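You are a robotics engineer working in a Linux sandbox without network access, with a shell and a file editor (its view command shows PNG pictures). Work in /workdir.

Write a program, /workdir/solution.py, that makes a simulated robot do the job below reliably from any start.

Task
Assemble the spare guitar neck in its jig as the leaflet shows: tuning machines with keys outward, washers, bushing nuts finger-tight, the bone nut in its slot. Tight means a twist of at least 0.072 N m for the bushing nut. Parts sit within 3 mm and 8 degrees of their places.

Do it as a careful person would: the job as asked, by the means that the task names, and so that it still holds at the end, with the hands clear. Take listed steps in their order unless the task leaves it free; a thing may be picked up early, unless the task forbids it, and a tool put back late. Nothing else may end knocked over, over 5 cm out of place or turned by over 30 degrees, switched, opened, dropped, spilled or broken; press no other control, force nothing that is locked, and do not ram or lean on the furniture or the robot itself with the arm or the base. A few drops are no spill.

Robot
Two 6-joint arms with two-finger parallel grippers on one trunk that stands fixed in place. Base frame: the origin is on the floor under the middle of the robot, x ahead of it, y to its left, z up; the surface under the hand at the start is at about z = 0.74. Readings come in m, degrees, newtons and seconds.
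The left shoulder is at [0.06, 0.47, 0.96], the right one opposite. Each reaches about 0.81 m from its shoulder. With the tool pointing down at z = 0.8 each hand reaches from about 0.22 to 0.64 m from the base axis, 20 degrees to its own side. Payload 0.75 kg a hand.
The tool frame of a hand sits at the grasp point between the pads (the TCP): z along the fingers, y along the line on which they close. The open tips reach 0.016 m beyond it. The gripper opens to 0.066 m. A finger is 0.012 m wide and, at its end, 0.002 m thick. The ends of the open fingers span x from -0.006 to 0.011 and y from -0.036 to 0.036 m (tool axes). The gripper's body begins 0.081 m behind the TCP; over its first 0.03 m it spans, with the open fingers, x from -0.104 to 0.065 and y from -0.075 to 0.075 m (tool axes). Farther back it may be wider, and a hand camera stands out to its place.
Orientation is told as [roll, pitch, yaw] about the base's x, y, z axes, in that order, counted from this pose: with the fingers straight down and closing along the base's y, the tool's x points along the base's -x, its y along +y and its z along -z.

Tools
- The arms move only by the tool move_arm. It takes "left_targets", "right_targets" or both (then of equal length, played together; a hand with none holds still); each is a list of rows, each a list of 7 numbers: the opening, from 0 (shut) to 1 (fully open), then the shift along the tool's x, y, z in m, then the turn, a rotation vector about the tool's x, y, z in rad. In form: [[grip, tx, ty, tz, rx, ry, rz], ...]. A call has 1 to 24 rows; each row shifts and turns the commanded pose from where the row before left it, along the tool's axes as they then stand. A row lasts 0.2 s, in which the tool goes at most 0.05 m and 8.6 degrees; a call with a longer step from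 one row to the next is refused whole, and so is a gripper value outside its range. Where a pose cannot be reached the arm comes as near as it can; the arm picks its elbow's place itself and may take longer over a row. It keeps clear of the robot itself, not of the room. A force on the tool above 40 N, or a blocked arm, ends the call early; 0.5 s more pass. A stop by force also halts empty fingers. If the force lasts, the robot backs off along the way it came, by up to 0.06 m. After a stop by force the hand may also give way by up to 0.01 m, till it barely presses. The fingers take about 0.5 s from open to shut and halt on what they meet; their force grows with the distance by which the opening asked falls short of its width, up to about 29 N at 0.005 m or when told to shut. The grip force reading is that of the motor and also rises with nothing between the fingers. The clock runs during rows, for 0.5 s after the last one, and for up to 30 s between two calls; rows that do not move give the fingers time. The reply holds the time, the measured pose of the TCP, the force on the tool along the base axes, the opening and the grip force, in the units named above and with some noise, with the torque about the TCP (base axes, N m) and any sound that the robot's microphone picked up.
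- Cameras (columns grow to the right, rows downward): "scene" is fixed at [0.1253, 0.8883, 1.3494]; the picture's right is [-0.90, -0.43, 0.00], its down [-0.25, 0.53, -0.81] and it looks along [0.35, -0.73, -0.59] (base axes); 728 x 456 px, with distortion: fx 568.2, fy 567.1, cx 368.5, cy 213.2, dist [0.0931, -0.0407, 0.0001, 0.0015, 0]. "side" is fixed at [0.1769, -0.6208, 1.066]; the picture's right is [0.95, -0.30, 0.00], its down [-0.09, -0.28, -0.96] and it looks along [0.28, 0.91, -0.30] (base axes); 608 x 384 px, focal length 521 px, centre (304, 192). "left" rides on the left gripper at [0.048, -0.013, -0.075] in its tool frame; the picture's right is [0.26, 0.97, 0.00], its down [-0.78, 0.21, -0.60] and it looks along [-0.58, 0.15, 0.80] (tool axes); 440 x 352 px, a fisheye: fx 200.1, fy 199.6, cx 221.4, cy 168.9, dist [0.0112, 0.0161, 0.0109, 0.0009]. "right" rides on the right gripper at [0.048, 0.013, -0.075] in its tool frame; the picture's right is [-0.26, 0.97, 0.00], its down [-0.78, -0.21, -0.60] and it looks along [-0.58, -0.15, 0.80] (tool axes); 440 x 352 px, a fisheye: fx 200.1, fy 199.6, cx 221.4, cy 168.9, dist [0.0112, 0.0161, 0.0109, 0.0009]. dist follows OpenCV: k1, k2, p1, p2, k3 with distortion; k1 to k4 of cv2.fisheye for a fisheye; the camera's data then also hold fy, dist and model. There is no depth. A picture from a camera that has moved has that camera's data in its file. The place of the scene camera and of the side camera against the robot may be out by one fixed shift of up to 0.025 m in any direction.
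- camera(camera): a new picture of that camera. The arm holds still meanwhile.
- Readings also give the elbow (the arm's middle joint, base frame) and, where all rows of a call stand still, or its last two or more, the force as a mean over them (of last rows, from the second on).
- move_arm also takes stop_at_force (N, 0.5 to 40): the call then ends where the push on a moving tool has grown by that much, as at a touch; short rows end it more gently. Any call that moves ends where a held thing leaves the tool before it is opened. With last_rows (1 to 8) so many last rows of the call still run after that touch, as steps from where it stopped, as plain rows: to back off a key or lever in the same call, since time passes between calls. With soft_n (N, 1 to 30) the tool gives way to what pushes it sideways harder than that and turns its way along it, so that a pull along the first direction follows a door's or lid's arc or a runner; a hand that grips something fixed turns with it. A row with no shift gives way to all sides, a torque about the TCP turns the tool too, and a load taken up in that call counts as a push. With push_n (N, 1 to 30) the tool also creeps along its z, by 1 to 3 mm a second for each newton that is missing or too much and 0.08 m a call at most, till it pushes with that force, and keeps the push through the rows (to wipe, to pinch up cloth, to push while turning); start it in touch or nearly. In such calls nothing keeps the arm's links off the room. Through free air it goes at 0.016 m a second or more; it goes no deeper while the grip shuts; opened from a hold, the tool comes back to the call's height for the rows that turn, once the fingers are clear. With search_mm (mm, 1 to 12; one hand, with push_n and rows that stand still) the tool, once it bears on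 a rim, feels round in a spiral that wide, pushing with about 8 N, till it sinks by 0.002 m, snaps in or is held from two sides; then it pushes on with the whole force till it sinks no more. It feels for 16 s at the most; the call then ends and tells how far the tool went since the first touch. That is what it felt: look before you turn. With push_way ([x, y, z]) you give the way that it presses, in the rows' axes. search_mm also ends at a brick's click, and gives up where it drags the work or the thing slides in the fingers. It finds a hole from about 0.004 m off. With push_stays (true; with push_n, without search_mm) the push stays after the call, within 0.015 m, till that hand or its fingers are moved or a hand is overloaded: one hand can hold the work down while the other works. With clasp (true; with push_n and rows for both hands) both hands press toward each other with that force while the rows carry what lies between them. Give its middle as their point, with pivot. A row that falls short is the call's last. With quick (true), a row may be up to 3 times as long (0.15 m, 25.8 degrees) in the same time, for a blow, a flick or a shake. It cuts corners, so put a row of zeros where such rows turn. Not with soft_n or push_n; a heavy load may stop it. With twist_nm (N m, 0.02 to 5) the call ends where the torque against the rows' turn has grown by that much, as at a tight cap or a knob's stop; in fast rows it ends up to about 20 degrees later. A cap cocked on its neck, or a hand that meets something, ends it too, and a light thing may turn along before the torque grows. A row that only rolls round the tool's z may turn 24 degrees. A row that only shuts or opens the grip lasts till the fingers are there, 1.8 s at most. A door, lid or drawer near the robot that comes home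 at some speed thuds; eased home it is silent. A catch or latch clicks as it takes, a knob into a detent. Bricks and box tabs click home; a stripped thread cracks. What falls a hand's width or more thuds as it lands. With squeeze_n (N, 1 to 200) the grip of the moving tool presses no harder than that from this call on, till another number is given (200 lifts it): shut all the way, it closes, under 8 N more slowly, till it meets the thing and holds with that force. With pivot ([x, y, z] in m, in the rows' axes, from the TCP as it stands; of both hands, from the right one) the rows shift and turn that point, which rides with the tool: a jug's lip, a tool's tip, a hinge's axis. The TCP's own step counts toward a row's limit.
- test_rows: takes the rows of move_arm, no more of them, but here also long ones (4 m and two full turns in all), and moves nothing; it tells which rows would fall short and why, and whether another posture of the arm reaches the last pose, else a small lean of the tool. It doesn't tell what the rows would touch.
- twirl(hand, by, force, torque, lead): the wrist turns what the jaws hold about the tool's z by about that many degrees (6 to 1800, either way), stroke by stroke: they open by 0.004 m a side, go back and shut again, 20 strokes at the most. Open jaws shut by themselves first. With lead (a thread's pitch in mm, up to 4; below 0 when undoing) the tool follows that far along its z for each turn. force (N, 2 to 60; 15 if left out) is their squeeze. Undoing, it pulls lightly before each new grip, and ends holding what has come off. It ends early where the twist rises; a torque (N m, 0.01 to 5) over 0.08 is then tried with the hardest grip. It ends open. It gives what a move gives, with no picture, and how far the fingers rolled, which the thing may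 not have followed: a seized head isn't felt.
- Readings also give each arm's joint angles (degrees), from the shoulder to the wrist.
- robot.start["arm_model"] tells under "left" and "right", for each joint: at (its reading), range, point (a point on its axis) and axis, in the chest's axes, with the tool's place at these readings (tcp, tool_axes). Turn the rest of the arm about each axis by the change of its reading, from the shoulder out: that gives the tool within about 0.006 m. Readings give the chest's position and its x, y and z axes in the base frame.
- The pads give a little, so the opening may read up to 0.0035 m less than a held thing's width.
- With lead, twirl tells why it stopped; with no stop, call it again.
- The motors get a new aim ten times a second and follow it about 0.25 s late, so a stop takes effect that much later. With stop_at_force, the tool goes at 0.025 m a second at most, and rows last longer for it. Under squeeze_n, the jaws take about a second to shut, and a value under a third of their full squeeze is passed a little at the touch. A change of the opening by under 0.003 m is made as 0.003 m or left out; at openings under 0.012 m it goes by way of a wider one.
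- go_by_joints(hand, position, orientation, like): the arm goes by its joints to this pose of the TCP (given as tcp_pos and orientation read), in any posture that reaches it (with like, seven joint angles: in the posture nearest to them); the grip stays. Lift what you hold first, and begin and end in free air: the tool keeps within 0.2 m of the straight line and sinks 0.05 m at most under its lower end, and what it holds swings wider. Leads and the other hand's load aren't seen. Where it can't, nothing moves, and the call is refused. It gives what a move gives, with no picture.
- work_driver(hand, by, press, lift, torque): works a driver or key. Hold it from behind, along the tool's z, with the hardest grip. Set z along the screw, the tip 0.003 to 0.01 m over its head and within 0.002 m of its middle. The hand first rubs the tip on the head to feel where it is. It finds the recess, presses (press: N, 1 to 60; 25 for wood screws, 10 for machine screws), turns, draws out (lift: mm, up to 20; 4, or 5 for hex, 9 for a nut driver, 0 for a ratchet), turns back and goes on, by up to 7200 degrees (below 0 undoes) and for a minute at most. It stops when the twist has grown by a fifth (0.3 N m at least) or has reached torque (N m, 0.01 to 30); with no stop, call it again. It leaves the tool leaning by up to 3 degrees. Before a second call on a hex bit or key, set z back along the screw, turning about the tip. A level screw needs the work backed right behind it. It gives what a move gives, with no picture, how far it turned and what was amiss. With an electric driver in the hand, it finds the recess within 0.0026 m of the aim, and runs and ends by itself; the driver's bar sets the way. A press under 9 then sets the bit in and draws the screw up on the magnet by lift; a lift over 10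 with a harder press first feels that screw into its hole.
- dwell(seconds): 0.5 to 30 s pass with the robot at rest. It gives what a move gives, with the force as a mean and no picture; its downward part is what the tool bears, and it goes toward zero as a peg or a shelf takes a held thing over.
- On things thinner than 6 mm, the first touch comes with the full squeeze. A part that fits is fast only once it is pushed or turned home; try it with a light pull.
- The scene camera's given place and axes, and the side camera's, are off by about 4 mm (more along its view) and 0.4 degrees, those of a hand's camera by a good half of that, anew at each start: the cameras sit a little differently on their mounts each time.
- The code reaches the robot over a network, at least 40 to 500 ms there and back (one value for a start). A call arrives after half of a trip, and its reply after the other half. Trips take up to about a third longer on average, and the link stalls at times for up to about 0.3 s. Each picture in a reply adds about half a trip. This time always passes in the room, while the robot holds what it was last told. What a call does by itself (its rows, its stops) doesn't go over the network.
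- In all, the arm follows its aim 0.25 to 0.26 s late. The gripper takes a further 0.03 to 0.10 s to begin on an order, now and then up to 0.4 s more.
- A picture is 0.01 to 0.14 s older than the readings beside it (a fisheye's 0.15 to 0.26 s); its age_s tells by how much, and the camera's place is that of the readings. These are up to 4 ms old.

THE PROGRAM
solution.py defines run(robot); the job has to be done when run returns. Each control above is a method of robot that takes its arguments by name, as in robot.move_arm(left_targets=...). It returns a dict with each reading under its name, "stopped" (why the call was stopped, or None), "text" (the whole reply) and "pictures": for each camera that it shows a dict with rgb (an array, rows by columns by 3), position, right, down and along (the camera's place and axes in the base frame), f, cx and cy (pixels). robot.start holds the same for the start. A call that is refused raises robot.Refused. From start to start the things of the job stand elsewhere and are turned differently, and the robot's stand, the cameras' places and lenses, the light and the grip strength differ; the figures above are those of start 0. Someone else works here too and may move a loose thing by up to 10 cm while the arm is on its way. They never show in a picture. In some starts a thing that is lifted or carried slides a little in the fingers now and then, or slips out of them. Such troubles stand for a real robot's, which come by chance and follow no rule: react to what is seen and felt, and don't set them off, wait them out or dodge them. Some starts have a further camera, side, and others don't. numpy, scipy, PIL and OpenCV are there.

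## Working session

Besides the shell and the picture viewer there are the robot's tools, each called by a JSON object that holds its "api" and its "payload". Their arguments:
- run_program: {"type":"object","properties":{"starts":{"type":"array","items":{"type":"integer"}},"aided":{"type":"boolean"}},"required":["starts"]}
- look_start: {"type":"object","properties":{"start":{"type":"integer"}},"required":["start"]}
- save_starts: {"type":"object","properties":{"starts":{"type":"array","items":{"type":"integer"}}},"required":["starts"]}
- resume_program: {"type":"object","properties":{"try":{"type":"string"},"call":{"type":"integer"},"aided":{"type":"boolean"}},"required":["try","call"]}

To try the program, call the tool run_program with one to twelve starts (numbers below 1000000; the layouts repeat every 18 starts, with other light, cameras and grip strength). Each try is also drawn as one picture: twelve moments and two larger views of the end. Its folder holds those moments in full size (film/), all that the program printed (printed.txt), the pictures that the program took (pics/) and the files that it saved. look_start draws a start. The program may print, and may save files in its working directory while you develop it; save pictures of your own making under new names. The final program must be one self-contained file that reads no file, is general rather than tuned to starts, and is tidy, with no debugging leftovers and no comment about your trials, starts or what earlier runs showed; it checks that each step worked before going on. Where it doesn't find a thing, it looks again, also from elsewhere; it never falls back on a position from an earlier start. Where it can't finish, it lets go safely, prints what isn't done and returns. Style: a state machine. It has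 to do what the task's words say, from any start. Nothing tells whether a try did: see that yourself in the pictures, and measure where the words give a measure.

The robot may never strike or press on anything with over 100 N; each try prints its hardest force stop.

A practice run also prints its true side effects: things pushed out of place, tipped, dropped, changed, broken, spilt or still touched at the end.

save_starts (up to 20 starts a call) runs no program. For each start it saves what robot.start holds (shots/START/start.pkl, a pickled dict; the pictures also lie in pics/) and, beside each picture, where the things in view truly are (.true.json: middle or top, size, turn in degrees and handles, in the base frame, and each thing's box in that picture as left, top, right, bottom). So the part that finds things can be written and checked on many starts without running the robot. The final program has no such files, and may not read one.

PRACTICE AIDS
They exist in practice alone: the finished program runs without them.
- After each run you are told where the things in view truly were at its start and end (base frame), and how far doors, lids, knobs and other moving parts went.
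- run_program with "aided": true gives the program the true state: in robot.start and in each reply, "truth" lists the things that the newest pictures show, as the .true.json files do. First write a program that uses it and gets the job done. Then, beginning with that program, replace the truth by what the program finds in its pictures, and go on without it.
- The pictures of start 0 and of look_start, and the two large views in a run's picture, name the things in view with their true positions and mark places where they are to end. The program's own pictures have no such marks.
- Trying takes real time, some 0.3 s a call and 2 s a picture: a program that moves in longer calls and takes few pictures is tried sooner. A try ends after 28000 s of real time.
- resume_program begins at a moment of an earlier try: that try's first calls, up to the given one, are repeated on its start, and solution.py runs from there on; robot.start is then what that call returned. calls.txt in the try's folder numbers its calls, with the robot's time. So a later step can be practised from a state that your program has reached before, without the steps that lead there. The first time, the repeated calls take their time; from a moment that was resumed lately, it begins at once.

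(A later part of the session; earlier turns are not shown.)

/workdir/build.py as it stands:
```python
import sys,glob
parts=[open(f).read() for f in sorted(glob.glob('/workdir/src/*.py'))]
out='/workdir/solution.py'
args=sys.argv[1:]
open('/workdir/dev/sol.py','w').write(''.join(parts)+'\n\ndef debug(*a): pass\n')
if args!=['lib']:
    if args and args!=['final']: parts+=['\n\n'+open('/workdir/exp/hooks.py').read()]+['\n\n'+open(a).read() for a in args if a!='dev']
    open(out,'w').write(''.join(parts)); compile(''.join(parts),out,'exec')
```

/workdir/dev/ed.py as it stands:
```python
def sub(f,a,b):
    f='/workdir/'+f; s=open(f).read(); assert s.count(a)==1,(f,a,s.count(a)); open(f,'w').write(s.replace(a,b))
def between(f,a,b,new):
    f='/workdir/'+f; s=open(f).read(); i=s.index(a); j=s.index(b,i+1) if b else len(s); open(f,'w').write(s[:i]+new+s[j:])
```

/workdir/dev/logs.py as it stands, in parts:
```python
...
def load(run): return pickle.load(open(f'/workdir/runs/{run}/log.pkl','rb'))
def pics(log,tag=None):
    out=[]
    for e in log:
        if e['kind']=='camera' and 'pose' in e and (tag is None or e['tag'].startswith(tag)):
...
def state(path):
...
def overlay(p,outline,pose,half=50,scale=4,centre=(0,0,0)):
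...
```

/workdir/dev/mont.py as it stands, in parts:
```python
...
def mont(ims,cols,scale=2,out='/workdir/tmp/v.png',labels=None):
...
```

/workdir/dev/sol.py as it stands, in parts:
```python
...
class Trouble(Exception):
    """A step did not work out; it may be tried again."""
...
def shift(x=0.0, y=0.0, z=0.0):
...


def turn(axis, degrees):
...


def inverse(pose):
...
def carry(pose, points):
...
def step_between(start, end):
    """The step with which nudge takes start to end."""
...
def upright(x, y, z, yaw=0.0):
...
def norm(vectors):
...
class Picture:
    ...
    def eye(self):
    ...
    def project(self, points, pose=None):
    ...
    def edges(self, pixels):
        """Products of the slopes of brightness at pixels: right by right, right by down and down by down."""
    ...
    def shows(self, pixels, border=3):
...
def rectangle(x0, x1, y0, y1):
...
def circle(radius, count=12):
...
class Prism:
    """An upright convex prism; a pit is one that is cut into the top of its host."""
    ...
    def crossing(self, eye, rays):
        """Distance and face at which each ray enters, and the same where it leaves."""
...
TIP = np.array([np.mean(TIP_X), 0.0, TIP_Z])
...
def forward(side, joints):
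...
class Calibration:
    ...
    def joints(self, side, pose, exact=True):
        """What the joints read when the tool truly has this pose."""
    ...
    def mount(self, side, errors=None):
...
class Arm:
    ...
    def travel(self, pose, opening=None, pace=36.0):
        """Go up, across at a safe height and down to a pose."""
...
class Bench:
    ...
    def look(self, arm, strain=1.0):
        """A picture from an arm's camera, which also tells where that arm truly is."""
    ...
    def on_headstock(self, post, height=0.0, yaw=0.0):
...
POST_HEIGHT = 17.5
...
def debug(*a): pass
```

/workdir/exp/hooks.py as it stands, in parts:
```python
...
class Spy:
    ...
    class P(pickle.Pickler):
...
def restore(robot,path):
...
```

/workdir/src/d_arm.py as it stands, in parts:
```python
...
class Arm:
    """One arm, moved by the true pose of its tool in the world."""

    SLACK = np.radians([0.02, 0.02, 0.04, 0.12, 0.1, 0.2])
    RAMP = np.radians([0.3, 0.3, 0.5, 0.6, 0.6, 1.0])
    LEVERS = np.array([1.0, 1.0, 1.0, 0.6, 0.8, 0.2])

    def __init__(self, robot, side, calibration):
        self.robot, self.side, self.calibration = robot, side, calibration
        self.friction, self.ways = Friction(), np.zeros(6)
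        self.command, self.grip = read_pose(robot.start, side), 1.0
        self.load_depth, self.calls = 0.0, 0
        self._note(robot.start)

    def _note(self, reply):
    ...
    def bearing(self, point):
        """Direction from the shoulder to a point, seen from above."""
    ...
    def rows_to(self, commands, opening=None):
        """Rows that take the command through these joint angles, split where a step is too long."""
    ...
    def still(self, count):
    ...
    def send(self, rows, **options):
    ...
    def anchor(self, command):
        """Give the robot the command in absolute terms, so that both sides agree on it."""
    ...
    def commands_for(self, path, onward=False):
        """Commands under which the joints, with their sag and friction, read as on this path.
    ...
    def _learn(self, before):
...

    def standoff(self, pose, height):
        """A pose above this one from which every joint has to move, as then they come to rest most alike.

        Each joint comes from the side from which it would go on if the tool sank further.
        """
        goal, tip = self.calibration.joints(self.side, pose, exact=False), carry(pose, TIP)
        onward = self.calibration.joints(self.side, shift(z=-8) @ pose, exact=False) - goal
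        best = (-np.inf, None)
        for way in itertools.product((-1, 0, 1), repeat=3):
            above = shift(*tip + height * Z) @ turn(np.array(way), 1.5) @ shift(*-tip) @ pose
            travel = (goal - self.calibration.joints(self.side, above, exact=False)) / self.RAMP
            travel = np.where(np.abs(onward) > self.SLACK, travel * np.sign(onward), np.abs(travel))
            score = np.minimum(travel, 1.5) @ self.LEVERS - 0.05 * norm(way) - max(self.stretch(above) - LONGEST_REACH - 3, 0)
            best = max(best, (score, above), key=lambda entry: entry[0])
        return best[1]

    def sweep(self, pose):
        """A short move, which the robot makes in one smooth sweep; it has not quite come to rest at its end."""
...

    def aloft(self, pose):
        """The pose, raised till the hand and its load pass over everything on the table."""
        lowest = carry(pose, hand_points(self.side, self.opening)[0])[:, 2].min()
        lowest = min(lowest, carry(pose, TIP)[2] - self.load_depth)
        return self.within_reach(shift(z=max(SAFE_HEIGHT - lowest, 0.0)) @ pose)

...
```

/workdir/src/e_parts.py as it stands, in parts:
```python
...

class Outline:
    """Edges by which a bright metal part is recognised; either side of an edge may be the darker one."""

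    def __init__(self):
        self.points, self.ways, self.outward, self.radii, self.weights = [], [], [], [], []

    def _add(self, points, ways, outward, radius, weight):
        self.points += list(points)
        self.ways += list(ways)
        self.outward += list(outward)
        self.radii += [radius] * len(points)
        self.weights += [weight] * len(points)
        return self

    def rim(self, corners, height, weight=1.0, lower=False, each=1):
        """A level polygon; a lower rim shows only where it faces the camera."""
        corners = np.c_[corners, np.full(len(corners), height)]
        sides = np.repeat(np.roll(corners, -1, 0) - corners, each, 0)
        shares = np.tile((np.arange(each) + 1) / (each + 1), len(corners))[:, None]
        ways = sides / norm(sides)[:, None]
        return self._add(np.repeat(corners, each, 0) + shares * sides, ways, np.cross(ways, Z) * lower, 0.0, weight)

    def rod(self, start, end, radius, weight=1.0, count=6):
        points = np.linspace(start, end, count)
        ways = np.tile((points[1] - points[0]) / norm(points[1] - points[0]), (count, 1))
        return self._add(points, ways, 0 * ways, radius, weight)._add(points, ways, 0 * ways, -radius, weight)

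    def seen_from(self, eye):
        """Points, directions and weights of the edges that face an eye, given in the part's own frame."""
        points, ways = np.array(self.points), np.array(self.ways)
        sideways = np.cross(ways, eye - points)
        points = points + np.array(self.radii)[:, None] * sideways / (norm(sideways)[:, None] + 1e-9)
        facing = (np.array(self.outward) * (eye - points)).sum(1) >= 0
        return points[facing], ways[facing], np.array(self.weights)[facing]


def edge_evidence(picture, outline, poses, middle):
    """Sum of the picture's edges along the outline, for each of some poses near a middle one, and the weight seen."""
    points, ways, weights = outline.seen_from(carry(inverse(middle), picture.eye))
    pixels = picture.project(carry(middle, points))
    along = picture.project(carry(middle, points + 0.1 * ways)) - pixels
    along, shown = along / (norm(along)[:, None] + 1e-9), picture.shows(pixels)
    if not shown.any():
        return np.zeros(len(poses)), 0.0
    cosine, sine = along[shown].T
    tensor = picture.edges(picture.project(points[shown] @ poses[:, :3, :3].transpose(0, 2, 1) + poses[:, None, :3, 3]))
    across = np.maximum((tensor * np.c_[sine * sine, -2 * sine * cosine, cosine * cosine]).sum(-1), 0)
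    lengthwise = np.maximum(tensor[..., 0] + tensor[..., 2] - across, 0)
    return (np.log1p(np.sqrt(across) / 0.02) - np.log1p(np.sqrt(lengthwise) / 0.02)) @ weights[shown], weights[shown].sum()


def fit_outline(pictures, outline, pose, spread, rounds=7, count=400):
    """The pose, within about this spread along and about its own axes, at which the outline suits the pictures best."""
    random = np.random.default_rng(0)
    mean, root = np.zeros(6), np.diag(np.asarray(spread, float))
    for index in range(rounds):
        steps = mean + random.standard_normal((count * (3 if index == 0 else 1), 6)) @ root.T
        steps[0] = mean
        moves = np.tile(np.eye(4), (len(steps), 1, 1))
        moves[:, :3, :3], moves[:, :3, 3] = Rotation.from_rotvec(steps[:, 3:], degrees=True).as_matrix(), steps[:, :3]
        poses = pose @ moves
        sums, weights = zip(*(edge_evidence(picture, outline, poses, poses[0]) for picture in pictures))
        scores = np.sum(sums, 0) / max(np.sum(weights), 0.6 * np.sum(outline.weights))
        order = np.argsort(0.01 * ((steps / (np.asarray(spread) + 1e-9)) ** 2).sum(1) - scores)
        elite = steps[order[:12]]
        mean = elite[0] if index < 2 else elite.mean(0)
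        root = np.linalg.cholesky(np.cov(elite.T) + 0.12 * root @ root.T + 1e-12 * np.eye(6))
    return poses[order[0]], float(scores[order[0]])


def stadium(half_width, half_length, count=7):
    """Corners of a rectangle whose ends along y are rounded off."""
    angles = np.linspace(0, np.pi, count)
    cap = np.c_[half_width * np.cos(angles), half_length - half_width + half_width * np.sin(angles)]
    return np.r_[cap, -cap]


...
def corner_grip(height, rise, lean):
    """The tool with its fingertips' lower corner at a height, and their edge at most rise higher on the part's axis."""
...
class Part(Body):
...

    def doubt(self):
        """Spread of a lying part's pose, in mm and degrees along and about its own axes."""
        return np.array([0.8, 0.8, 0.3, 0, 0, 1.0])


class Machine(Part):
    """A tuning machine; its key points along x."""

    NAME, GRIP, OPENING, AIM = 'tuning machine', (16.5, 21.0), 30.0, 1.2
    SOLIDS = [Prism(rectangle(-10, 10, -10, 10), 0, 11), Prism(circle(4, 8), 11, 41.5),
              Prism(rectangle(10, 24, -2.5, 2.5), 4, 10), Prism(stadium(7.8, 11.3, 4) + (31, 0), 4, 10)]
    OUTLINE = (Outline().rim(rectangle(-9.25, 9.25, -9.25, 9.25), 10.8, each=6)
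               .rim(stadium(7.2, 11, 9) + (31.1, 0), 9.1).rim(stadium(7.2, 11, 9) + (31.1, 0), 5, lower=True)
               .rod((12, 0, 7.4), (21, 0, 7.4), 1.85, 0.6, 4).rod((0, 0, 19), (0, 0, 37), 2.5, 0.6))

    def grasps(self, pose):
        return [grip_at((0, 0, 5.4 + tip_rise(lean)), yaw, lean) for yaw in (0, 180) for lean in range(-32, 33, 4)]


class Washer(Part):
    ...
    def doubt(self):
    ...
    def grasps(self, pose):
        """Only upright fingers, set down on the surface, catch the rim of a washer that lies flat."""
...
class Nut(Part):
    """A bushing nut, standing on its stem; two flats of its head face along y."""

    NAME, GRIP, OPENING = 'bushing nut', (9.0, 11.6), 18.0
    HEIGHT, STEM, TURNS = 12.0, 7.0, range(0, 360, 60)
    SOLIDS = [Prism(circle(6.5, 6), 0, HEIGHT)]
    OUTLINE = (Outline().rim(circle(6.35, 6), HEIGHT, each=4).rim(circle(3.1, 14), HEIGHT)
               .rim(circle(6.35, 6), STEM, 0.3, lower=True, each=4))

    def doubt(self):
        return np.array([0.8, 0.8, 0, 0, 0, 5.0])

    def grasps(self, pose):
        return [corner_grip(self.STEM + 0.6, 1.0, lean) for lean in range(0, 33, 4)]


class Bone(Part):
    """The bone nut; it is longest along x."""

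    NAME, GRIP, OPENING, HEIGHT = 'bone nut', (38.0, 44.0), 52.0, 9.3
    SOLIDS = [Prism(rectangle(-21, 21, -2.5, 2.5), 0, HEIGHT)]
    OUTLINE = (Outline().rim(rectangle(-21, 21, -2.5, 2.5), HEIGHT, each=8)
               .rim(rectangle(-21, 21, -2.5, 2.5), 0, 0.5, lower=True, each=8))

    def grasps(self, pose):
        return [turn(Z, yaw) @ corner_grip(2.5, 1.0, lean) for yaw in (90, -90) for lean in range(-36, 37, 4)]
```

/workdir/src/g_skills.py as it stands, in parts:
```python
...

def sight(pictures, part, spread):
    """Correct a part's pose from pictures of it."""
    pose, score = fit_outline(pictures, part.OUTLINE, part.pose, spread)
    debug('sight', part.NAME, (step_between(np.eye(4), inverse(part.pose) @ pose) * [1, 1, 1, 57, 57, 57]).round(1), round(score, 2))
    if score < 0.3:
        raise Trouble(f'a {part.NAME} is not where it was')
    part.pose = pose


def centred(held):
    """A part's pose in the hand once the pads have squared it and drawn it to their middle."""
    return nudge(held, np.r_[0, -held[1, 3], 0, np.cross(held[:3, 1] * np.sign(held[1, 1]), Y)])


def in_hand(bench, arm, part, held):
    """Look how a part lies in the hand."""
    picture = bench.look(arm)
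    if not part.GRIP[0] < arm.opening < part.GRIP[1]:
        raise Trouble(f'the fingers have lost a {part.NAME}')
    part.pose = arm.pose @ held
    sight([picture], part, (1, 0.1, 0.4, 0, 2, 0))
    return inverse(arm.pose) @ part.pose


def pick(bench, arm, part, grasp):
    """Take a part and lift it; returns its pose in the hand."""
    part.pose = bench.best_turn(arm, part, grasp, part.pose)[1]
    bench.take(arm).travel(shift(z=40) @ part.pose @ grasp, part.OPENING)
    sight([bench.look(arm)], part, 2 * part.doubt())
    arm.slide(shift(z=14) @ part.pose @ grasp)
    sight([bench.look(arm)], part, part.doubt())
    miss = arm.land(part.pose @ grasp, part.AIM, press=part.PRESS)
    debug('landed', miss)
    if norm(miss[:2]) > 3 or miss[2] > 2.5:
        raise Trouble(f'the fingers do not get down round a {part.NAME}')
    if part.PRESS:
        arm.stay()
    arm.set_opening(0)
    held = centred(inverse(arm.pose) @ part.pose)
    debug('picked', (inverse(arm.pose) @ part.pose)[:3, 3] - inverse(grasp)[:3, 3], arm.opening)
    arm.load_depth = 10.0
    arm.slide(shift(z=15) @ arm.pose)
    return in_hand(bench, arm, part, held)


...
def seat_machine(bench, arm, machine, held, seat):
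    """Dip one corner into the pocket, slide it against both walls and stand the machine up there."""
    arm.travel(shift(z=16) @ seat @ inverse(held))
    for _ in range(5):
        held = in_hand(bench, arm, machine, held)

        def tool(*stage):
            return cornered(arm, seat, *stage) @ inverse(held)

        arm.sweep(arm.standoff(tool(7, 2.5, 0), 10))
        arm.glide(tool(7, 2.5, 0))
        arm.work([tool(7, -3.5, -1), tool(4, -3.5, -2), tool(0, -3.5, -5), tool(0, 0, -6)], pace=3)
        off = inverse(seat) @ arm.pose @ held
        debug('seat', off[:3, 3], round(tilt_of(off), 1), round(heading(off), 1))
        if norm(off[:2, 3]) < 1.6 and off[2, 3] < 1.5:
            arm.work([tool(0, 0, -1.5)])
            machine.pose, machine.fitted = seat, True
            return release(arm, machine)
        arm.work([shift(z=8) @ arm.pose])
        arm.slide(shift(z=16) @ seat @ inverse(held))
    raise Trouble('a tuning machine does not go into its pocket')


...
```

View /workdir/tmp/v.png

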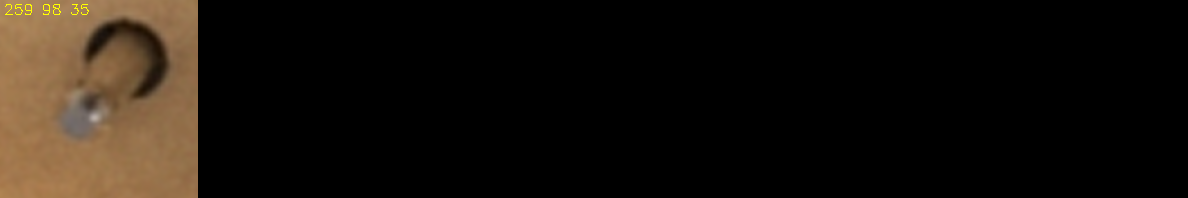

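```bash
cd /workdir && cat > tmp/e.py <<'E'
import sys; sys.path.insert(0,'/workdir/dev')
from ed import *
between('src/d_arm.py','    def standoff(','    def aloft(','''    def standoff(self, pose, height, point=TIP):
        """A pose above this one, turned about a point of the tool so that every joint has to move on the way down.

        Joints that have just moved some way come to rest most alike.
        """
        centre = carry(pose, point)
        axis = carry(turn(Z, self.bearing(centre)), (1, -1, 1))
        return shift(*centre + height * Z) @ turn(axis, min(0.2 * height, 2.4)) @ shift(*-centre) @ pose

    def glide(self, pose, free=True):
        """A short move, which the robot makes in one smooth sweep."""
        before, commands = self.joints, self.commands_for([self.calibration.joints(self.side, pose)])
        try:
            self.anchor(forward(self.side, commands[0]))
            self.send(self.still(1))
        except self.robot.Refused:
            self.send(self.rows_to(commands) + self.still(1))
        if free:
            self._learn(before)

    def land(self, pose, tolerance=0.7, height=8.0, press=0.0, tries=4):
        """Come down on a pose from above, anew till the readings put the fingertips within tolerance.

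        With press, the tool aims that much deeper, so as to be sure to touch what lies there.
        """
        aim = shift(z=-press) @ pose
        for attempt in range(tries):
            self.glide(self.standoff(aim, height + press))
            self.glide(aim, free=not press)
            miss = carry(self.pose, TIP) - carry(pose, TIP)
            if norm([miss[0], miss[1], 0.5 * (miss[2] - np.clip(miss[2], -press, 0))]) < tolerance * (1 + attempt / 4):
                break
            aim = shift(*-0.4 * np.clip(miss, -2, 2) * [1, 1, not press]) @ aim
        return miss

''')
sub('src/d_arm.py','''    LEVERS = np.array([1.0, 1.0, 1.0, 0.6, 0.8, 0.2])
''','')
sub('src/g_skills.py','arm.sweep(arm.standoff(tool(7, 2.5, 0), 10))','arm.glide(arm.standoff(tool(7, 2.5, 0), 9))')
between('src/e_parts.py','class Outline:','def edge_evidence(','''class Outline:
    """Edges by which a bright metal part is recognised; either side of an edge may be the darker one."""

    def __init__(self, *solids):
        self.solids = solids
        self.points, self.ways, self.radii, self.weights = np.zeros((0, 3)), np.zeros((0, 3)), np.zeros(0), np.zeros(0)

    def _add(self, points, ways, radius, weight):
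        self.points, self.ways = np.r_[self.points, points], np.r_[self.ways, ways / norm(ways)[:, None]]
        self.radii, self.weights = np.r_[self.radii, [radius] * len(ways)], np.r_[self.weights, [weight] * len(ways)]
        return self

    def rim(self, corners, height, weight=1.0, each=1):
        """A level polygon, with so many points on each side."""
        corners = np.c_[corners, np.full(len(corners), height)]
        sides = np.repeat(np.roll(corners, -1, 0) - corners, each, 0)
        shares = np.tile((np.arange(each) + 1) / (each + 1), len(corners))[:, None]
        return self._add(np.repeat(corners, each, 0) + shares * sides, sides, 0.0, weight)

    def rod(self, start, end, radius, weight=1.0, count=6):
        points, ways = np.linspace(start, end, count), np.tile(np.subtract(end, start), (count, 1))
        return self._add(points, ways, radius, weight)._add(points, ways, -radius, weight)

    def seen_from(self, eye):
        """Points, directions and weights of the edges that show to an eye, given in the part's own frame."""
        sideways = np.cross(self.ways, eye - self.points)
        points = self.points + self.radii[:, None] * sideways / (norm(sideways)[:, None] + 1e-9)
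        distances, shown = norm(points - eye), np.ones(len(points), bool)
        for solid in self.solids:
            near, _, far, _ = solid.crossing(eye, (points - eye) / distances[:, None])
            shown &= np.minimum(far, distances) - near < 0.8
        return points[shown], self.ways[shown], self.weights[shown]


''')
between('src/e_parts.py','def fit_outline(','def stadium(','''def fit_outline(pictures, outline, pose, spread, pivot=(0, 0, 0), rounds=7, count=400):
    """The pose at which the outline suits the pictures best, and how well.

    It is sought within about this spread along the part's own axes and round them, turning about a pivot.
    """
    random = np.random.default_rng(0)
    mean, root = np.zeros(6), np.diag(np.asarray(spread, float))
    for index in range(rounds):
        steps = mean + random.standard_normal((count * (3 if index == 0 else 1), 6)) @ root.T
        steps[0] = mean
        moves = np.tile(np.eye(4), (len(steps), 1, 1))
        moves[:, :3, :3] = Rotation.from_rotvec(steps[:, 3:], degrees=True).as_matrix()
        moves[:, :3, 3] = steps[:, :3] + pivot - moves[:, :3, :3] @ pivot
        poses = pose @ moves
        sums, weights, due = np.sum([edge_evidence(picture, outline, poses) for picture in pictures], 0)
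        scores = sums / np.maximum(weights, 0.6 * due / len(pictures))
        order = np.argsort(0.01 * ((steps / (np.asarray(spread) + 1e-9)) ** 2).sum(1) - scores)
        elite = steps[order[:12]]
        mean = elite[0] if index < 2 else elite.mean(0)
        root = np.linalg.cholesky(np.cov(elite.T) + 0.12 * root @ root.T + 1e-12 * np.eye(6))
    return poses[order[0]], float(scores[order[0]])


''')
between('src/e_parts.py','def edge_evidence(','def fit_outline(','''def edge_evidence(picture, outline, poses):
    """For some poses near the first: the sum of the picture's edges along the outline, the weight seen and that due."""
    points, ways, weights = outline.seen_from(carry(inverse(poses[0]), picture.eye))
    pixels = picture.project(carry(poses[0], points))
    along = picture.project(carry(poses[0], points + 0.1 * ways)) - pixels
    along, shown, sums = along / (norm(along)[:, None] + 1e-9), picture.shows(pixels), np.zeros(len(poses))
    if shown.any():
        cosine, sine = along[shown].T
        tensor = picture.edges(picture.project(points[shown] @ poses[:, :3, :3].transpose(0, 2, 1) + poses[:, None, :3, 3]))
        across = np.maximum((tensor * np.c_[sine * sine, -2 * sine * cosine, cosine * cosine]).sum(-1), 0)
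        lengthwise = np.maximum(tensor[..., 0] + tensor[..., 2] - across, 0)
        sums = (np.log1p(np.sqrt(across) / 0.02) - np.log1p(np.sqrt(lengthwise) / 0.02)) @ weights[shown]
    return np.broadcast_arrays(sums, weights[shown].sum(), weights.sum())


''')
between('src/e_parts.py','    OUTLINE = (Outline().rim(rectangle(-9.25','    def grasps(','''    HOUSING, KEY = rectangle(-9.25, 9.25, -9.25, 9.25), stadium(7.2, 11, 9) + (31.1, 0)
    OUTLINE = (Outline(Prism(HOUSING, 0, 10.8), Prism(KEY, 5, 9.1), Prism(circle(2.4), 10.8, 41.5))
               .rim(HOUSING, 10.8, each=6).rim(KEY, 9.1).rim(KEY, 5)
               .rod((12, 0, 7.4), (21, 0, 7.4), 1.85, 0.6, 4).rod((0, 0, 19), (0, 0, 37), 2.5, 0.6))

''')
between('src/e_parts.py','    OUTLINE = (Outline().rim(circle(6.35','    def doubt(','''    OUTLINE = (Outline(Prism(circle(6.35, 6), STEM, HEIGHT), Prism(circle(4, 14), 0, STEM))
               .rim(circle(6.35, 6), HEIGHT, each=4).rim(circle(3.1, 14), HEIGHT).rim(circle(6.35, 6), STEM, 0.3, each=4)
               .rim(circle(4, 14), 0, 0.5).rim(circle(3.1, 14), 0, 0.5).rod((0, 0, 1), (0, 0, 6), 4, 0.5, 4))

''')
between('src/e_parts.py','    OUTLINE = (Outline().rim(rectangle(-21','    def grasps(','''    OUTLINE = Outline(*SOLIDS).rim(SOLIDS[0].outline, HEIGHT, each=8).rim(SOLIDS[0].outline, 0, 0.5, each=8)

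''')
between('src/g_skills.py','def sight(','def centred(','''def sight(pictures, part, spread, pivot=(0, 0, 0)):
    """Correct a part's pose from pictures of it; returns how well it fits them."""
    pose, score = fit_outline(pictures, part.OUTLINE, part.pose, spread, pivot)
    debug('sight', part.NAME, (step_between(np.eye(4), inverse(part.pose) @ pose) * [1, 1, 1, 57, 57, 57]).round(1), round(score, 2))
    if score < 0.3:
        raise Trouble(f'a {part.NAME} is not where it was')
    part.pose = pose
    return score


''')
between('src/g_skills.py','def in_hand(','def pick(','''def in_hand(bench, arm, part, held):
    """Look how a part lies in the hand, where it may have slid or swivelled between the pads."""
    picture = bench.look(arm)
    if not part.GRIP[0] < arm.opening < part.GRIP[1]:
        raise Trouble(f'the fingers have lost a {part.NAME}')
    pinch = carry(inverse(held), TIP - 2 * Z) * [0, 0, 1]
    fits = [fit_outline([picture], part.OUTLINE, arm.pose @ held, (1, 0.1, 0.4, 0, 2, 0), pinch)]
    if fits[0][1] < 0.75:
        fits += [fit_outline([picture], part.OUTLINE, arm.pose @ held @ shift(*pinch) @ turn(Y, angle) @ shift(*-pinch),
                             (1.5, 0.1, 1, 0, 8, 0), pinch) for angle in range(-45, 46, 15)]
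    part.pose, score = max(fits, key=lambda fit: fit[1])
    debug('in hand', (step_between(np.eye(4), inverse(arm.pose @ held) @ part.pose) * [1, 1, 1, 57, 57, 57]).round(1), round(score * 100))
    if score < 0.3:
        raise Trouble(f'a {part.NAME} does not lie well in the hand')
    return inverse(arm.pose) @ part.pose


''')
E
python3 tmp/e.py && python3 build.py lib && cat > tmp/a.py <<'E'
import sys; sys.path.insert(0,'/workdir/dev')
from logs import *
log=load('038_start0'); P=pics(log)
b=state('037_start0/state_384.pkl'); ims=[]
held=inverse(corner_grip(7.6,1,24))
for p in P[4:]:
    tool=p.pose@inverse(b.calibration.mount('left')); pinch=carry(inverse(held),TIP-2*Z)*[0,0,1]
    fits=[fit_outline([p],Nut.OUTLINE,tool@held@shift(*pinch)@turn(Y,a)@shift(*-pinch),(1.5,.1,1,0,8,0),pinch) for a in range(-45,46,15)]
    print([round(f[1],2) for f in fits]); T,s=max(fits,key=lambda f:f[1]); print(step_between(np.eye(4),inverse(tool@held)@T)*[1,1,1,57,57,57])
    ims.append(overlay(p,Nut.OUTLINE,T,25,6,(0,0,6)))
mont(ims,4,1)
E
python3 tmp/a.py
```

```text
[0.51, 0.84, 1.08, 1.23, 1.26, 0.61, 0.52]
[-0.06  0.08  0.27 -0.    2.73  0.  ]
[0.74, 0.99, 1.09, 1.22, 1.21, 0.43, 0.29]
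[-1.52  0.02  1.09 -0.    3.23  0.  ]
[0.31, 0.36, 0.46, 0.56, 1.07, 0.75, 0.65]
[-3.88  0.05  2.37 -0.   23.    0.  ]
[0.47, 0.42, 0.49, 0.94, 1.26, 0.93, 0.67]
[-2.6  -0.07  1.68 -0.   20.27  0.  ]
```

View /workdir/tmp/v.png

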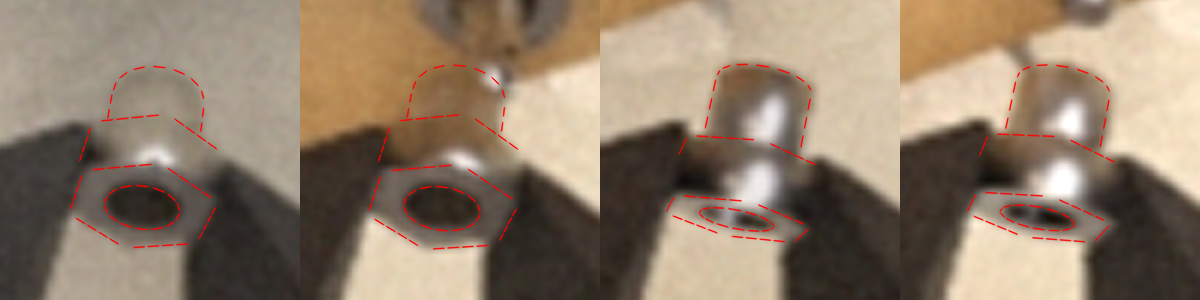

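```bash
cd /workdir && cat > tmp/e.py <<'E'
import sys; sys.path.insert(0,'/workdir/dev')
from ed import *
sub('src/e_parts.py','''def fit_outline(pictures, outline, pose, spread, pivot=(0, 0, 0), rounds=7, count=400):
    """The pose at which the outline suits the pictures best, and how well.

    It is sought within about this spread along the part's own axes and round them, turning about a pivot.
    """''','''def fit_outline(pictures, outline, pose, spread, axes=np.eye(4), rounds=7, count=400):
    """The pose at which the outline suits the pictures best, and how well.

    It is sought within about this spread along and about some axes, which are given in the part's frame.
    """''')
sub('src/e_parts.py','''        moves[:, :3, :3] = Rotation.from_rotvec(steps[:, 3:], degrees=True).as_matrix()
        moves[:, :3, 3] = steps[:, :3] + pivot - moves[:, :3, :3] @ pivot
        poses = pose @ moves
''','''        moves[:, :3, :3], moves[:, :3, 3] = Rotation.from_rotvec(steps[:, 3:], degrees=True).as_matrix(), steps[:, :3]
        poses = pose @ axes @ moves @ inverse(axes)
''')
sub('src/g_skills.py','''def sight(pictures, part, spread, pivot=(0, 0, 0)):''','''def sight(pictures, part, spread):''')
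sub('src/g_skills.py','''part.pose, spread, pivot)''','''part.pose, spread)''')
between('src/g_skills.py','def in_hand(','def pick(','''def in_hand(bench, arm, part, held):
    """Look how a part lies in the hand, where it may have slid or swivelled between the pads.

    One picture can't tell a slide along the line of sight, so none is sought.
    """
    picture = bench.look(arm)
    if not part.GRIP[0] < arm.opening < part.GRIP[1]:
        raise Trouble(f'the fingers have lost a {part.NAME}')
    pinch = carry(held, carry(inverse(held), TIP - 2 * Z) * Z)
    ray = pinch - bench.calibration.mount(arm.side)[:3, 3]
    axes = inverse(held) @ shift(*pinch) @ turn(Y, np.degrees(np.arctan2(ray[0], ray[2])))
    part.pose, score = fit_outline([picture], part.OUTLINE, arm.pose @ held, (1, 0.15, 0, 0, 0, 0), axes)
    swivelled, its_score = fit_outline([picture], part.OUTLINE, arm.pose @ held, (1.5, 0.15, 0, 0, 18, 0), axes, count=800)
    if its_score > score + 0.12 and norm(step_between(part.pose, swivelled)[3:]) > np.radians(4):
        part.pose, score = swivelled, its_score
    debug('in hand', (step_between(np.eye(4), inverse(arm.pose @ held) @ part.pose) * [1, 1, 1, 57, 57, 57]).round(1), round(score * 100), round(its_score * 100))
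    if score < 0.3:
        raise Trouble(f'a {part.NAME} does not lie well in the hand')
    return inverse(arm.pose) @ part.pose


''')
E
python3 tmp/e.py && cat > exp/u8.py <<'E'
def experiment(robot):
    b=restore(robot,'/workdir/runs/037_start0/state_384.pkl'); cal=b.calibration
    nut=Nut(upright(-73,19,0,-3)); b.parts+=[nut]; arm=b.right; post=(-23.,-40.)
    g=corner_grip(7.6,1,12); held=pick(b,arm,nut,g)
    def tool(h,dx=0,dy=0): return b.on_headstock(post,h,arm.bearing(post))@shift(dx,dy)@inverse(held)
    def at(): return (inverse(b.on_headstock(post,0,arm.bearing(post)))@arm.pose@held)[:3,3]
    arm.travel(tool(POST_HEIGHT+7))
    for dx,dy in [(0,0)]*3+[(r*c,r*s) for r in(1,1.6,2.2,2.8) for c,s in((0,1),(0,-1),(1,0),(-1,0))]:
        held=in_hand(b,arm,nut,held)
        goal=tool(POST_HEIGHT-4.5,dx,dy); end=held[:3,3]
        arm.glide(arm.standoff(goal,12,end)); arm.glide(arm.standoff(goal,6,end)); h=at(); arm.glide(goal,False); e=at()
        debug('TRY',(dx,dy),h,e,'IN' if e[2]<POST_HEIGHT-2.5 else '--')
        arm.glide(shift(z=12)@arm.pose)
E
python3 build.py exp/e1.py exp/common.py exp/wk.py exp/u8.py
```

```text
(no output)
```

{"api": "resume_program", "payload": {"try": "037_start0", "call": 384, "aided": true}}

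```text
start 0: the program ran to its end; ended at 930 s after 183 calls; force stops 0; side effects: nk bush3 is still touched; picture: runs/040_start0/film.png
truly, at the start (base frame, m): guitar neck middle [0.633, 0.215, 0.775], turned -90.0 degrees; tuning machine middle [0.39, 0.483, 0.76], turned 97.0 degrees; washer middle [0.383, 0.117, 0.749], turned -96.0 degrees; tuning machine middle [0.358, 0.346, 0.76], turned -98.0 degrees; washer middle [0.375, 0.076, 0.749], turned -71.0 degrees; tuning machine middle [0.436, 0.217, 0.76], turned 27.0 degrees; washer middle [0.403, 0.043, 0.757], turned -90.0 degrees; tuning machine middle [0.403, 0.398, 0.76], turned -80.0 degrees; washer middle [0.403, 0.007, 0.757], turned -90.0 degrees; tuning machine middle [0.433, 0.559, 0.76], turned -110.0 degrees; washer middle [0.363, -0.029, 0.749], turned -91.0 degrees; tuning machine middle [0.347, 0.27, 0.76], turned -62.0 degrees; washer middle [0.403, -0.065, 0.757], turned -90.0 degrees; bone nut middle [0.383, -0.103, 0.76], turned -90.0 degrees; bushing nut middle [0.364, 0.44, 0.746], turned 124.0 degrees; bushing nut middle [0.604, 0.255, 0.746], turned -33.0 degrees
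truly, at the end (base frame, m): guitar neck middle [0.517, 0.215, 0.783], turned -90.0 degrees; tuning machine middle [0.48, -0.065, 0.78], turned 89.0 degrees; washer middle [0.494, 0.015, 0.786], turned -119.0 degrees; tuning machine middle [0.554, -0.065, 0.78], turned -91.0 degrees; washer middle [0.54, 0.014, 0.786], turned -105.0 degrees; tuning machine middle [0.554, 0.015, 0.78], turned -90.0 degrees; washer middle [0.54, -0.024, 0.786], turned -96.0 degrees; tuning machine middle [0.48, 0.015, 0.78], turned 89.0 degrees; washer middle [0.539, -0.065, 0.786], turned -103.0 degrees; tuning machine middle [0.48, -0.025, 0.78], turned 90.0 degrees; washer middle [0.494, -0.065, 0.786], turned -101.0 degrees; tuning machine middle [0.554, -0.025, 0.78], turned -90.0 degrees; washer middle [0.493, -0.024, 0.786], turned -98.0 degrees; bone nut middle [0.383, -0.103, 0.76], turned -90.0 degrees; bushing nut middle [0.364, 0.44, 0.746], turned 124.0 degrees; bushing nut middle [0.604, 0.255, 0.746], turned -33.0 degrees
```

```bash
cd /workdir && cut -d' ' -f2- runs/040_start0/debug.txt | tr -s ' '
```

```text
sight bushing nut [-0.3 0.4 -0. -0. 0. -2.1] 0.75
sight bushing nut [-0.1 0.2 -0. -0. 0. -1. ] 0.86
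landed [-0.6 -0.1 -0.3]
picked [-0.6 0.3 -0.3] 10.5
in hand [ 0.7 -0.1 0.5 0. 0. 0. ] 90 119
in hand [ 0.1 -0. 0.1 0. 0. 0. ] 74 118
TRY (0, 0) [-0.2 -0.8 18.7] [ 0.2 -0.8 13.4] IN
in hand [0. 0.1 0. 0. 0. 0. ] 68 113
TRY (0, 0) [-0.8 0.3 18.6] [ 0.4 -0.9 13.1] IN
in hand [-0. -0. -0. 0. 0. 0.] 63 105
TRY (0, 0) [-0.1 -0.7 18.5] [ 0.2 -0.8 13.3] IN
in hand [-0. 0. -0. 0. 0. 0.] 72 107
TRY (0, 1) [-1.2 1. 18.3] [ 0.4 -0.6 13.3] IN
in hand [0.1 0.2 0. 0. 0. 0. ] 64 107
TRY (0, -1) [-0.3 -1.9 18.4] [ 0.5 -0.8 13.2] IN
in hand [-1.4 0.1 -0.4 0. 5.6 -0. ] 105 105
TRY (1, 0) [ 0.6 0.3 18.7] [ 1.2 -1.1 15.6] --
in hand [ 0.3 -0.1 0.3 0. 0. 0. ] 71 113
TRY (-1, 0) [-1.1 -0.4 17.9] [-0.5 -0.8 13.7] IN
in hand [-0. 0. -0. 0. 0. 0.] 68 104
TRY (0.0, 1.6) [-0.6 1.8 18. ] [ 0.8 -0.3 15.3] --
in hand [-0. 0. -0. 0. 0. 0.] 66 111
TRY (0.0, -1.6) [ 0.1 -1.2 18.5] [ 0.4 -1.2 12.9] IN
in hand [0. 0. 0. 0. 0. 0.] 73 115
TRY (1.6, 0.0) [ 1. -0.5 18.5] [ 3.6 -1.8 16.7] --
in hand [-0. -0.1 -0. 0. 0. 0. ] 57 102
TRY (-1.6, 0.0) [-1.6 -1.1 18.6] [-0.5 -1.1 14.5] IN
in hand [-0. -0.1 -0. 0. 0. 0. ] 72 120
TRY (0.0, 2.2) [ 0.1 2.2 18.5] [ 1.5 1.4 16.8] --
in hand [-0. -0. -0. 0. 0. 0.] 51 118
TRY (0.0, -2.2) [-0.3 -2. 18.5] [ 1.2 -3.8 16.5] --
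in hand [-0. 0. -0. 0. 0. 0.] 71 120
TRY (2.2, 0.0) [ 2. -0.3 18.4] [ 3.9 -1.2 16.7] --
in hand [0.1 0. 0.1 0. 0. 0. ] 53 102
TRY (-2.2, 0.0) [-2.2 0.3 18.2] [-1.5 -1.1 16.1] --
in hand [-0. 0. -0. 0. 0. 0.] 62 112
TRY (0.0, 2.8) [ 0. 2.2 18.1] [ 1.6 1.5 16.7] --
in hand [-0.1 -0. -0.1 0. 0. 0. ] 60 114
TRY (0.0, -2.8) [-0. -2.1 18.2] [ 1.2 -4.2 16.6] --
in hand [0. 0.2 0. 0. 0. 0. ] 74 123
TRY (2.8, 0.0) [ 2.2 -0.2 18.5] [ 4.3 -1.4 16.6] --
in hand [ 0. -0.2 0. 0. 0. 0. ] 65 116
TRY (-2.8, 0.0) [-2.7 0.4 17.8] [-1.5 -0.9 16.1] --
```

```bash
cd /workdir && cat > tmp/a.py <<'E'
import sys; sys.path.insert(0,'/workdir/dev')
from logs import *
log=load('040_start0'); P=pics(log)
b=state('037_start0/state_384.pkl'); ims=[]
held=inverse(corner_grip(7.6,1,12))@shift(1.4,0,.5)
for p in P[2:6]:
    tool=p.pose@inverse(b.calibration.mount('right'))
    pinch = carry(held, carry(inverse(held), TIP - 2 * Z) * Z)
    ray = pinch - b.calibration.mount('right')[:3, 3]
    axes = inverse(held) @ shift(*pinch) @ turn(Y, np.degrees(np.arctan2(ray[0], ray[2])))
    for sp in[(1,.15,0,0,0,0),(1.5,.15,0,0,18,0),(1,.15,0,0,0,0)]:
        T,s=fit_outline([p],Nut.OUTLINE,tool@held,sp,axes); print(round(s,2),step_between(np.eye(4),inverse(tool@held)@T)*[1,1,1,57,57,57],edge_evidence(p,Nut.OUTLINE,T[None]))
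        if len(ims)<8 and (sp[4] or len(ims)%2==0): ims.append(overlay(p,Nut.OUTLINE,T,22,6,(0,0,6)))
mont(ims,4,1)
E
python3 tmp/a.py
```

```text
0.84 [ 0.14 -0.06  0.11  0.    0.    0.  ] (array([25.56]), array([30.3]), array([46.1]))
0.91 [-0.65 -0.03 -0.54 -0.   -0.01  0.  ] (array([27.61]), array([30.3]), array([46.1]))
0.84 [ 0.14 -0.06  0.11  0.    0.    0.  ] (array([25.56]), array([30.3]), array([46.1]))
0.73 [ 0.25 -0.01  0.21  0.    0.    0.  ] (array([22.87]), array([31.3]), array([46.1]))
0.97 [-1.   -0.07 -0.46 -0.    2.45  0.  ] (array([29.82]), array([30.8]), array([46.6]))
0.73 [ 0.25 -0.01  0.21  0.    0.    0.  ] (array([22.87]), array([31.3]), array([46.1]))
0.73 [ 0.24 -0.04  0.2   0.    0.    0.  ] (array([22.79]), array([31.3]), array([46.1]))
0.92 [-1.96  0.07 -0.46 -0.    7.45  0.  ] (array([29.27]), array([31.8]), array([47.1]))
0.73 [ 0.24 -0.04  0.2   0.    0.    0.  ] (array([22.79]), array([31.3]), array([46.1]))
0.71 [ 0.17 -0.06  0.15  0.    0.    0.  ] (array([21.48]), array([30.3]), array([46.1]))
0.81 [-2.55 -0.06 -0.47 -0.   10.19  0.  ] (array([25.35]), array([31.3]), array([47.1]))
0.71 [ 0.17 -0.06  0.15  0.    0.    0.  ] (array([21.48]), array([30.3]), array([46.1]))
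```

View /workdir/tmp/v.png

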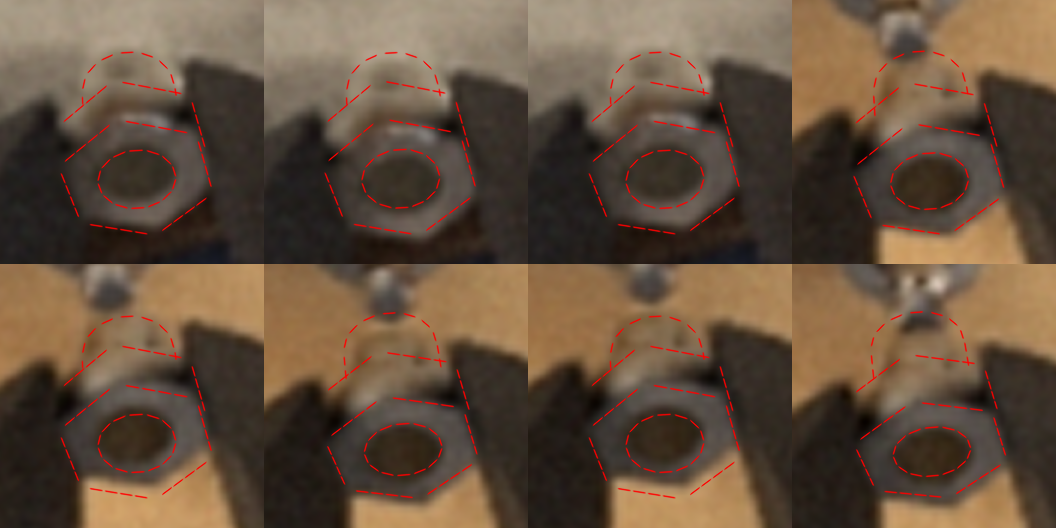

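```bash
cd /workdir && cat > tmp/a.py <<'E'
import sys; sys.path.insert(0,'/workdir/dev')
from logs import *
b=state('037_start0/state_384.pkl')
S=[]
P=pics(load('040_start0'))
for p in P[:2]: S.append((p,upright(-73,19,0,-5)))
for p in P[2:8]: S.append((p,p.pose@inverse(b.calibration.mount('right'))@inverse(corner_grip(7.6,1,12))@shift(1.4,0,.5)))
P=pics(load('038_start0'))
for p in P[2:4]: S.append((p,upright(-152.5,465.3,0,124-7)))
S.append((P[1],upright(86.9,280,0,-34)))
for p in P[4:6]: S.append((p,p.pose@inverse(b.calibration.mount('left'))@inverse(corner_grip(7.6,1,24))))
def sc(o):
    return np.array([fit_outline([p],o,T,(1,1,0,0,0,3),count=150,rounds=5)[1] for p,T in S])
for R in(5.6,5.8,6.0,6.2,6.35,6.5):
    s=sc(Outline().rim(circle(R,6),12,each=4)); print('hex',R,s,s.mean().round(3))
for r in(2.7,2.85,3.0,3.15,3.3):
    s=sc(Outline().rim(circle(r,16),12)); print('bore',r,s,s.mean().round(3))
E
python3 tmp/a.py
```

```text
hex 5.6 [0.44 0.58 1.18 1.04 1.11 0.9  0.89 0.92 0.61 0.68 0.72 1.03 1.27] 0.875
hex 5.8 [0.42 0.42 1.   0.97 1.04 0.98 0.93 0.97 0.55 0.6  0.61 1.   1.13] 0.817
hex 6.0 [0.46 0.43 0.97 1.03 1.08 0.93 0.88 1.   0.42 0.52 0.62 0.87 1.09] 0.793
hex 6.2 [0.28 0.34 0.94 0.84 0.9  0.88 0.81 0.89 0.47 0.62 0.65 0.76 1.01] 0.724
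hex 6.35 [0.41 0.39 1.09 0.76 0.81 0.82 0.82 0.79 0.49 0.64 0.64 0.71 0.89] 0.712
hex 6.5 [0.24 0.45 1.2  0.68 0.74 0.74 0.72 0.77 0.43 0.64 0.66 0.53 0.93] 0.671
bore 2.7 [1.7  1.69 1.11 1.4  1.34 1.28 1.3  1.17 2.   1.65 1.82 1.49 1.47] 1.493
bore 2.85 [2.04 1.59 1.14 1.36 1.42 1.36 1.36 1.27 1.72 1.82 1.84 1.54 1.55] 1.539
bore 3.0 [2.04 1.58 1.19 1.53 1.4  1.39 1.37 1.32 2.   1.85 1.82 1.51 1.61] 1.584
bore 3.15 [1.73 1.55 1.2  1.46 1.37 1.36 1.35 1.06 2.   1.84 1.78 1.58 1.68] 1.535
bore 3.3 [1.71 1.53 1.16 1.28 1.25 1.3  1.3  1.01 1.95 1.8  1.72 1.76 1.57] 1.488
```

```bash
cd /workdir && cat >> tmp/a.py <<'E'
print()
B=lambda:Outline(Prism(circle(6.35,6),7,11.3),Prism(circle(5.6,6),7,12),Prism(circle(4,14),0,7))
fix=[fit_outline([p],B().rim(circle(3,16),12,2).rim(circle(5.6,6),12,each=4),T,(1,1,0,0,0,3))[0] for p,T in S]
def ev(o): return np.array([(lambda a:a[0][0]/max(a[1][0],1e-9))(edge_evidence(p,o,T[None])) for (p,_),T in zip(S,fix)])
for R in(5.2,5.4,5.6,5.8): s=ev(B().rim(circle(R,6),12,each=4)); print('top',R,s,s.mean().round(2))
for z in(11.8,11.5,11.2,10.9,10.5,10,8,7.5,7,6.5): s=ev(B().rim(circle(6.35,6),z,each=4)); print('outer',z,s,s.mean().round(2))
for r in(3.5,3.8,4,4.2): s=ev(B().rim(circle(r,14),0)); print('end',r,s,s.mean().round(2))
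E
sed -i 's/^for R in(5.6,5.8,6.0.*/for R in():/; s/^for r in(2.7.*/for r in():/' tmp/a.py; python3 tmp/a.py
```

```text
top 5.2 [0.48 0.37 0.38 0.64 0.73 0.6  0.74 0.7  0.29 0.57 0.4  0.87 1.07] 0.6
top 5.4 [0.46 0.46 0.55 0.89 1.03 0.79 1.02 0.98 0.31 0.54 0.47 0.85 1.07] 0.72
top 5.6 [0.44 0.52 0.74 1.06 1.21 1.   1.07 1.1  0.37 0.53 0.53 0.85 1.19] 0.82
top 5.8 [0.41 0.53 0.82 1.13 1.3  1.11 1.15 1.16 0.44 0.55 0.6  0.93 1.17] 0.87
outer 11.8 [0.18 0.33 1.21 1.1  1.28 1.07 1.07 1.1  0.46 0.56 0.57 0.63 0.93] 0.8
outer 11.5 [0.13 0.33 1.11 0.94 1.13 0.89 0.97 0.97 0.47 0.57 0.52 0.49 1.06] 0.74
outer 11.2 [0.1  0.36 0.91 0.75 0.84 0.55 0.79 0.76 0.45 0.56 0.49 0.53 1.22] 0.64
outer 10.9 [ 0.07  0.32  0.53  0.46  0.46  0.44  0.47  0.42  0.44  0.6   0.42 -0.22  1.06] 0.42
outer 10.5 [ 0.01  0.41  0.37 -0.34 -0.32 -0.23 -0.19 -0.26  0.34  0.35  0.31  0.06  0.78] 0.1
outer 10 [0.18 0.33 0.92 0.01 0.04 0.01 0.03 0.07 0.36 0.44 0.32 0.2  0.35] 0.25
outer 8 [0.18 0.18 0.7  0.29 0.38 0.41 0.18 0.27 0.18 0.32 0.15 0.01 0.62] 0.3
outer 7.5 [0.17 0.2  0.63 0.33 0.28 0.16 0.17 0.4  0.13 0.29 0.12 0.23 0.89] 0.31
outer 7 [ 0.03  0.31  0.29  0.18  0.02 -0.22 -0.08  0.19  0.02  0.3   0.05  0.16  0.69] 0.15
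outer 6.5 [-0.03  0.26 -0.05 -0.23 -0.42 -0.38 -0.2  -0.04 -0.    0.24 -0.04 -0.09  0.3 ] -0.05
end 3.5 [0.   0.   0.   0.   0.   0.   0.   0.   0.   0.75 0.   1.09 0.38] 0.17
end 3.8 [0.21 0.55 0.87 0.63 0.72 0.49 0.45 0.74 0.96 0.75 0.98 1.18 0.67] 0.71
end 4 [0.01 0.38 0.65 0.61 0.8  0.3  0.49 0.68 0.93 0.73 0.76 1.12 0.61] 0.62
end 4.2 [-0.09  0.3   0.43  0.42  0.6   0.01  0.22  0.4   0.9   0.63  0.55  0.97  0.52] 0.45
```

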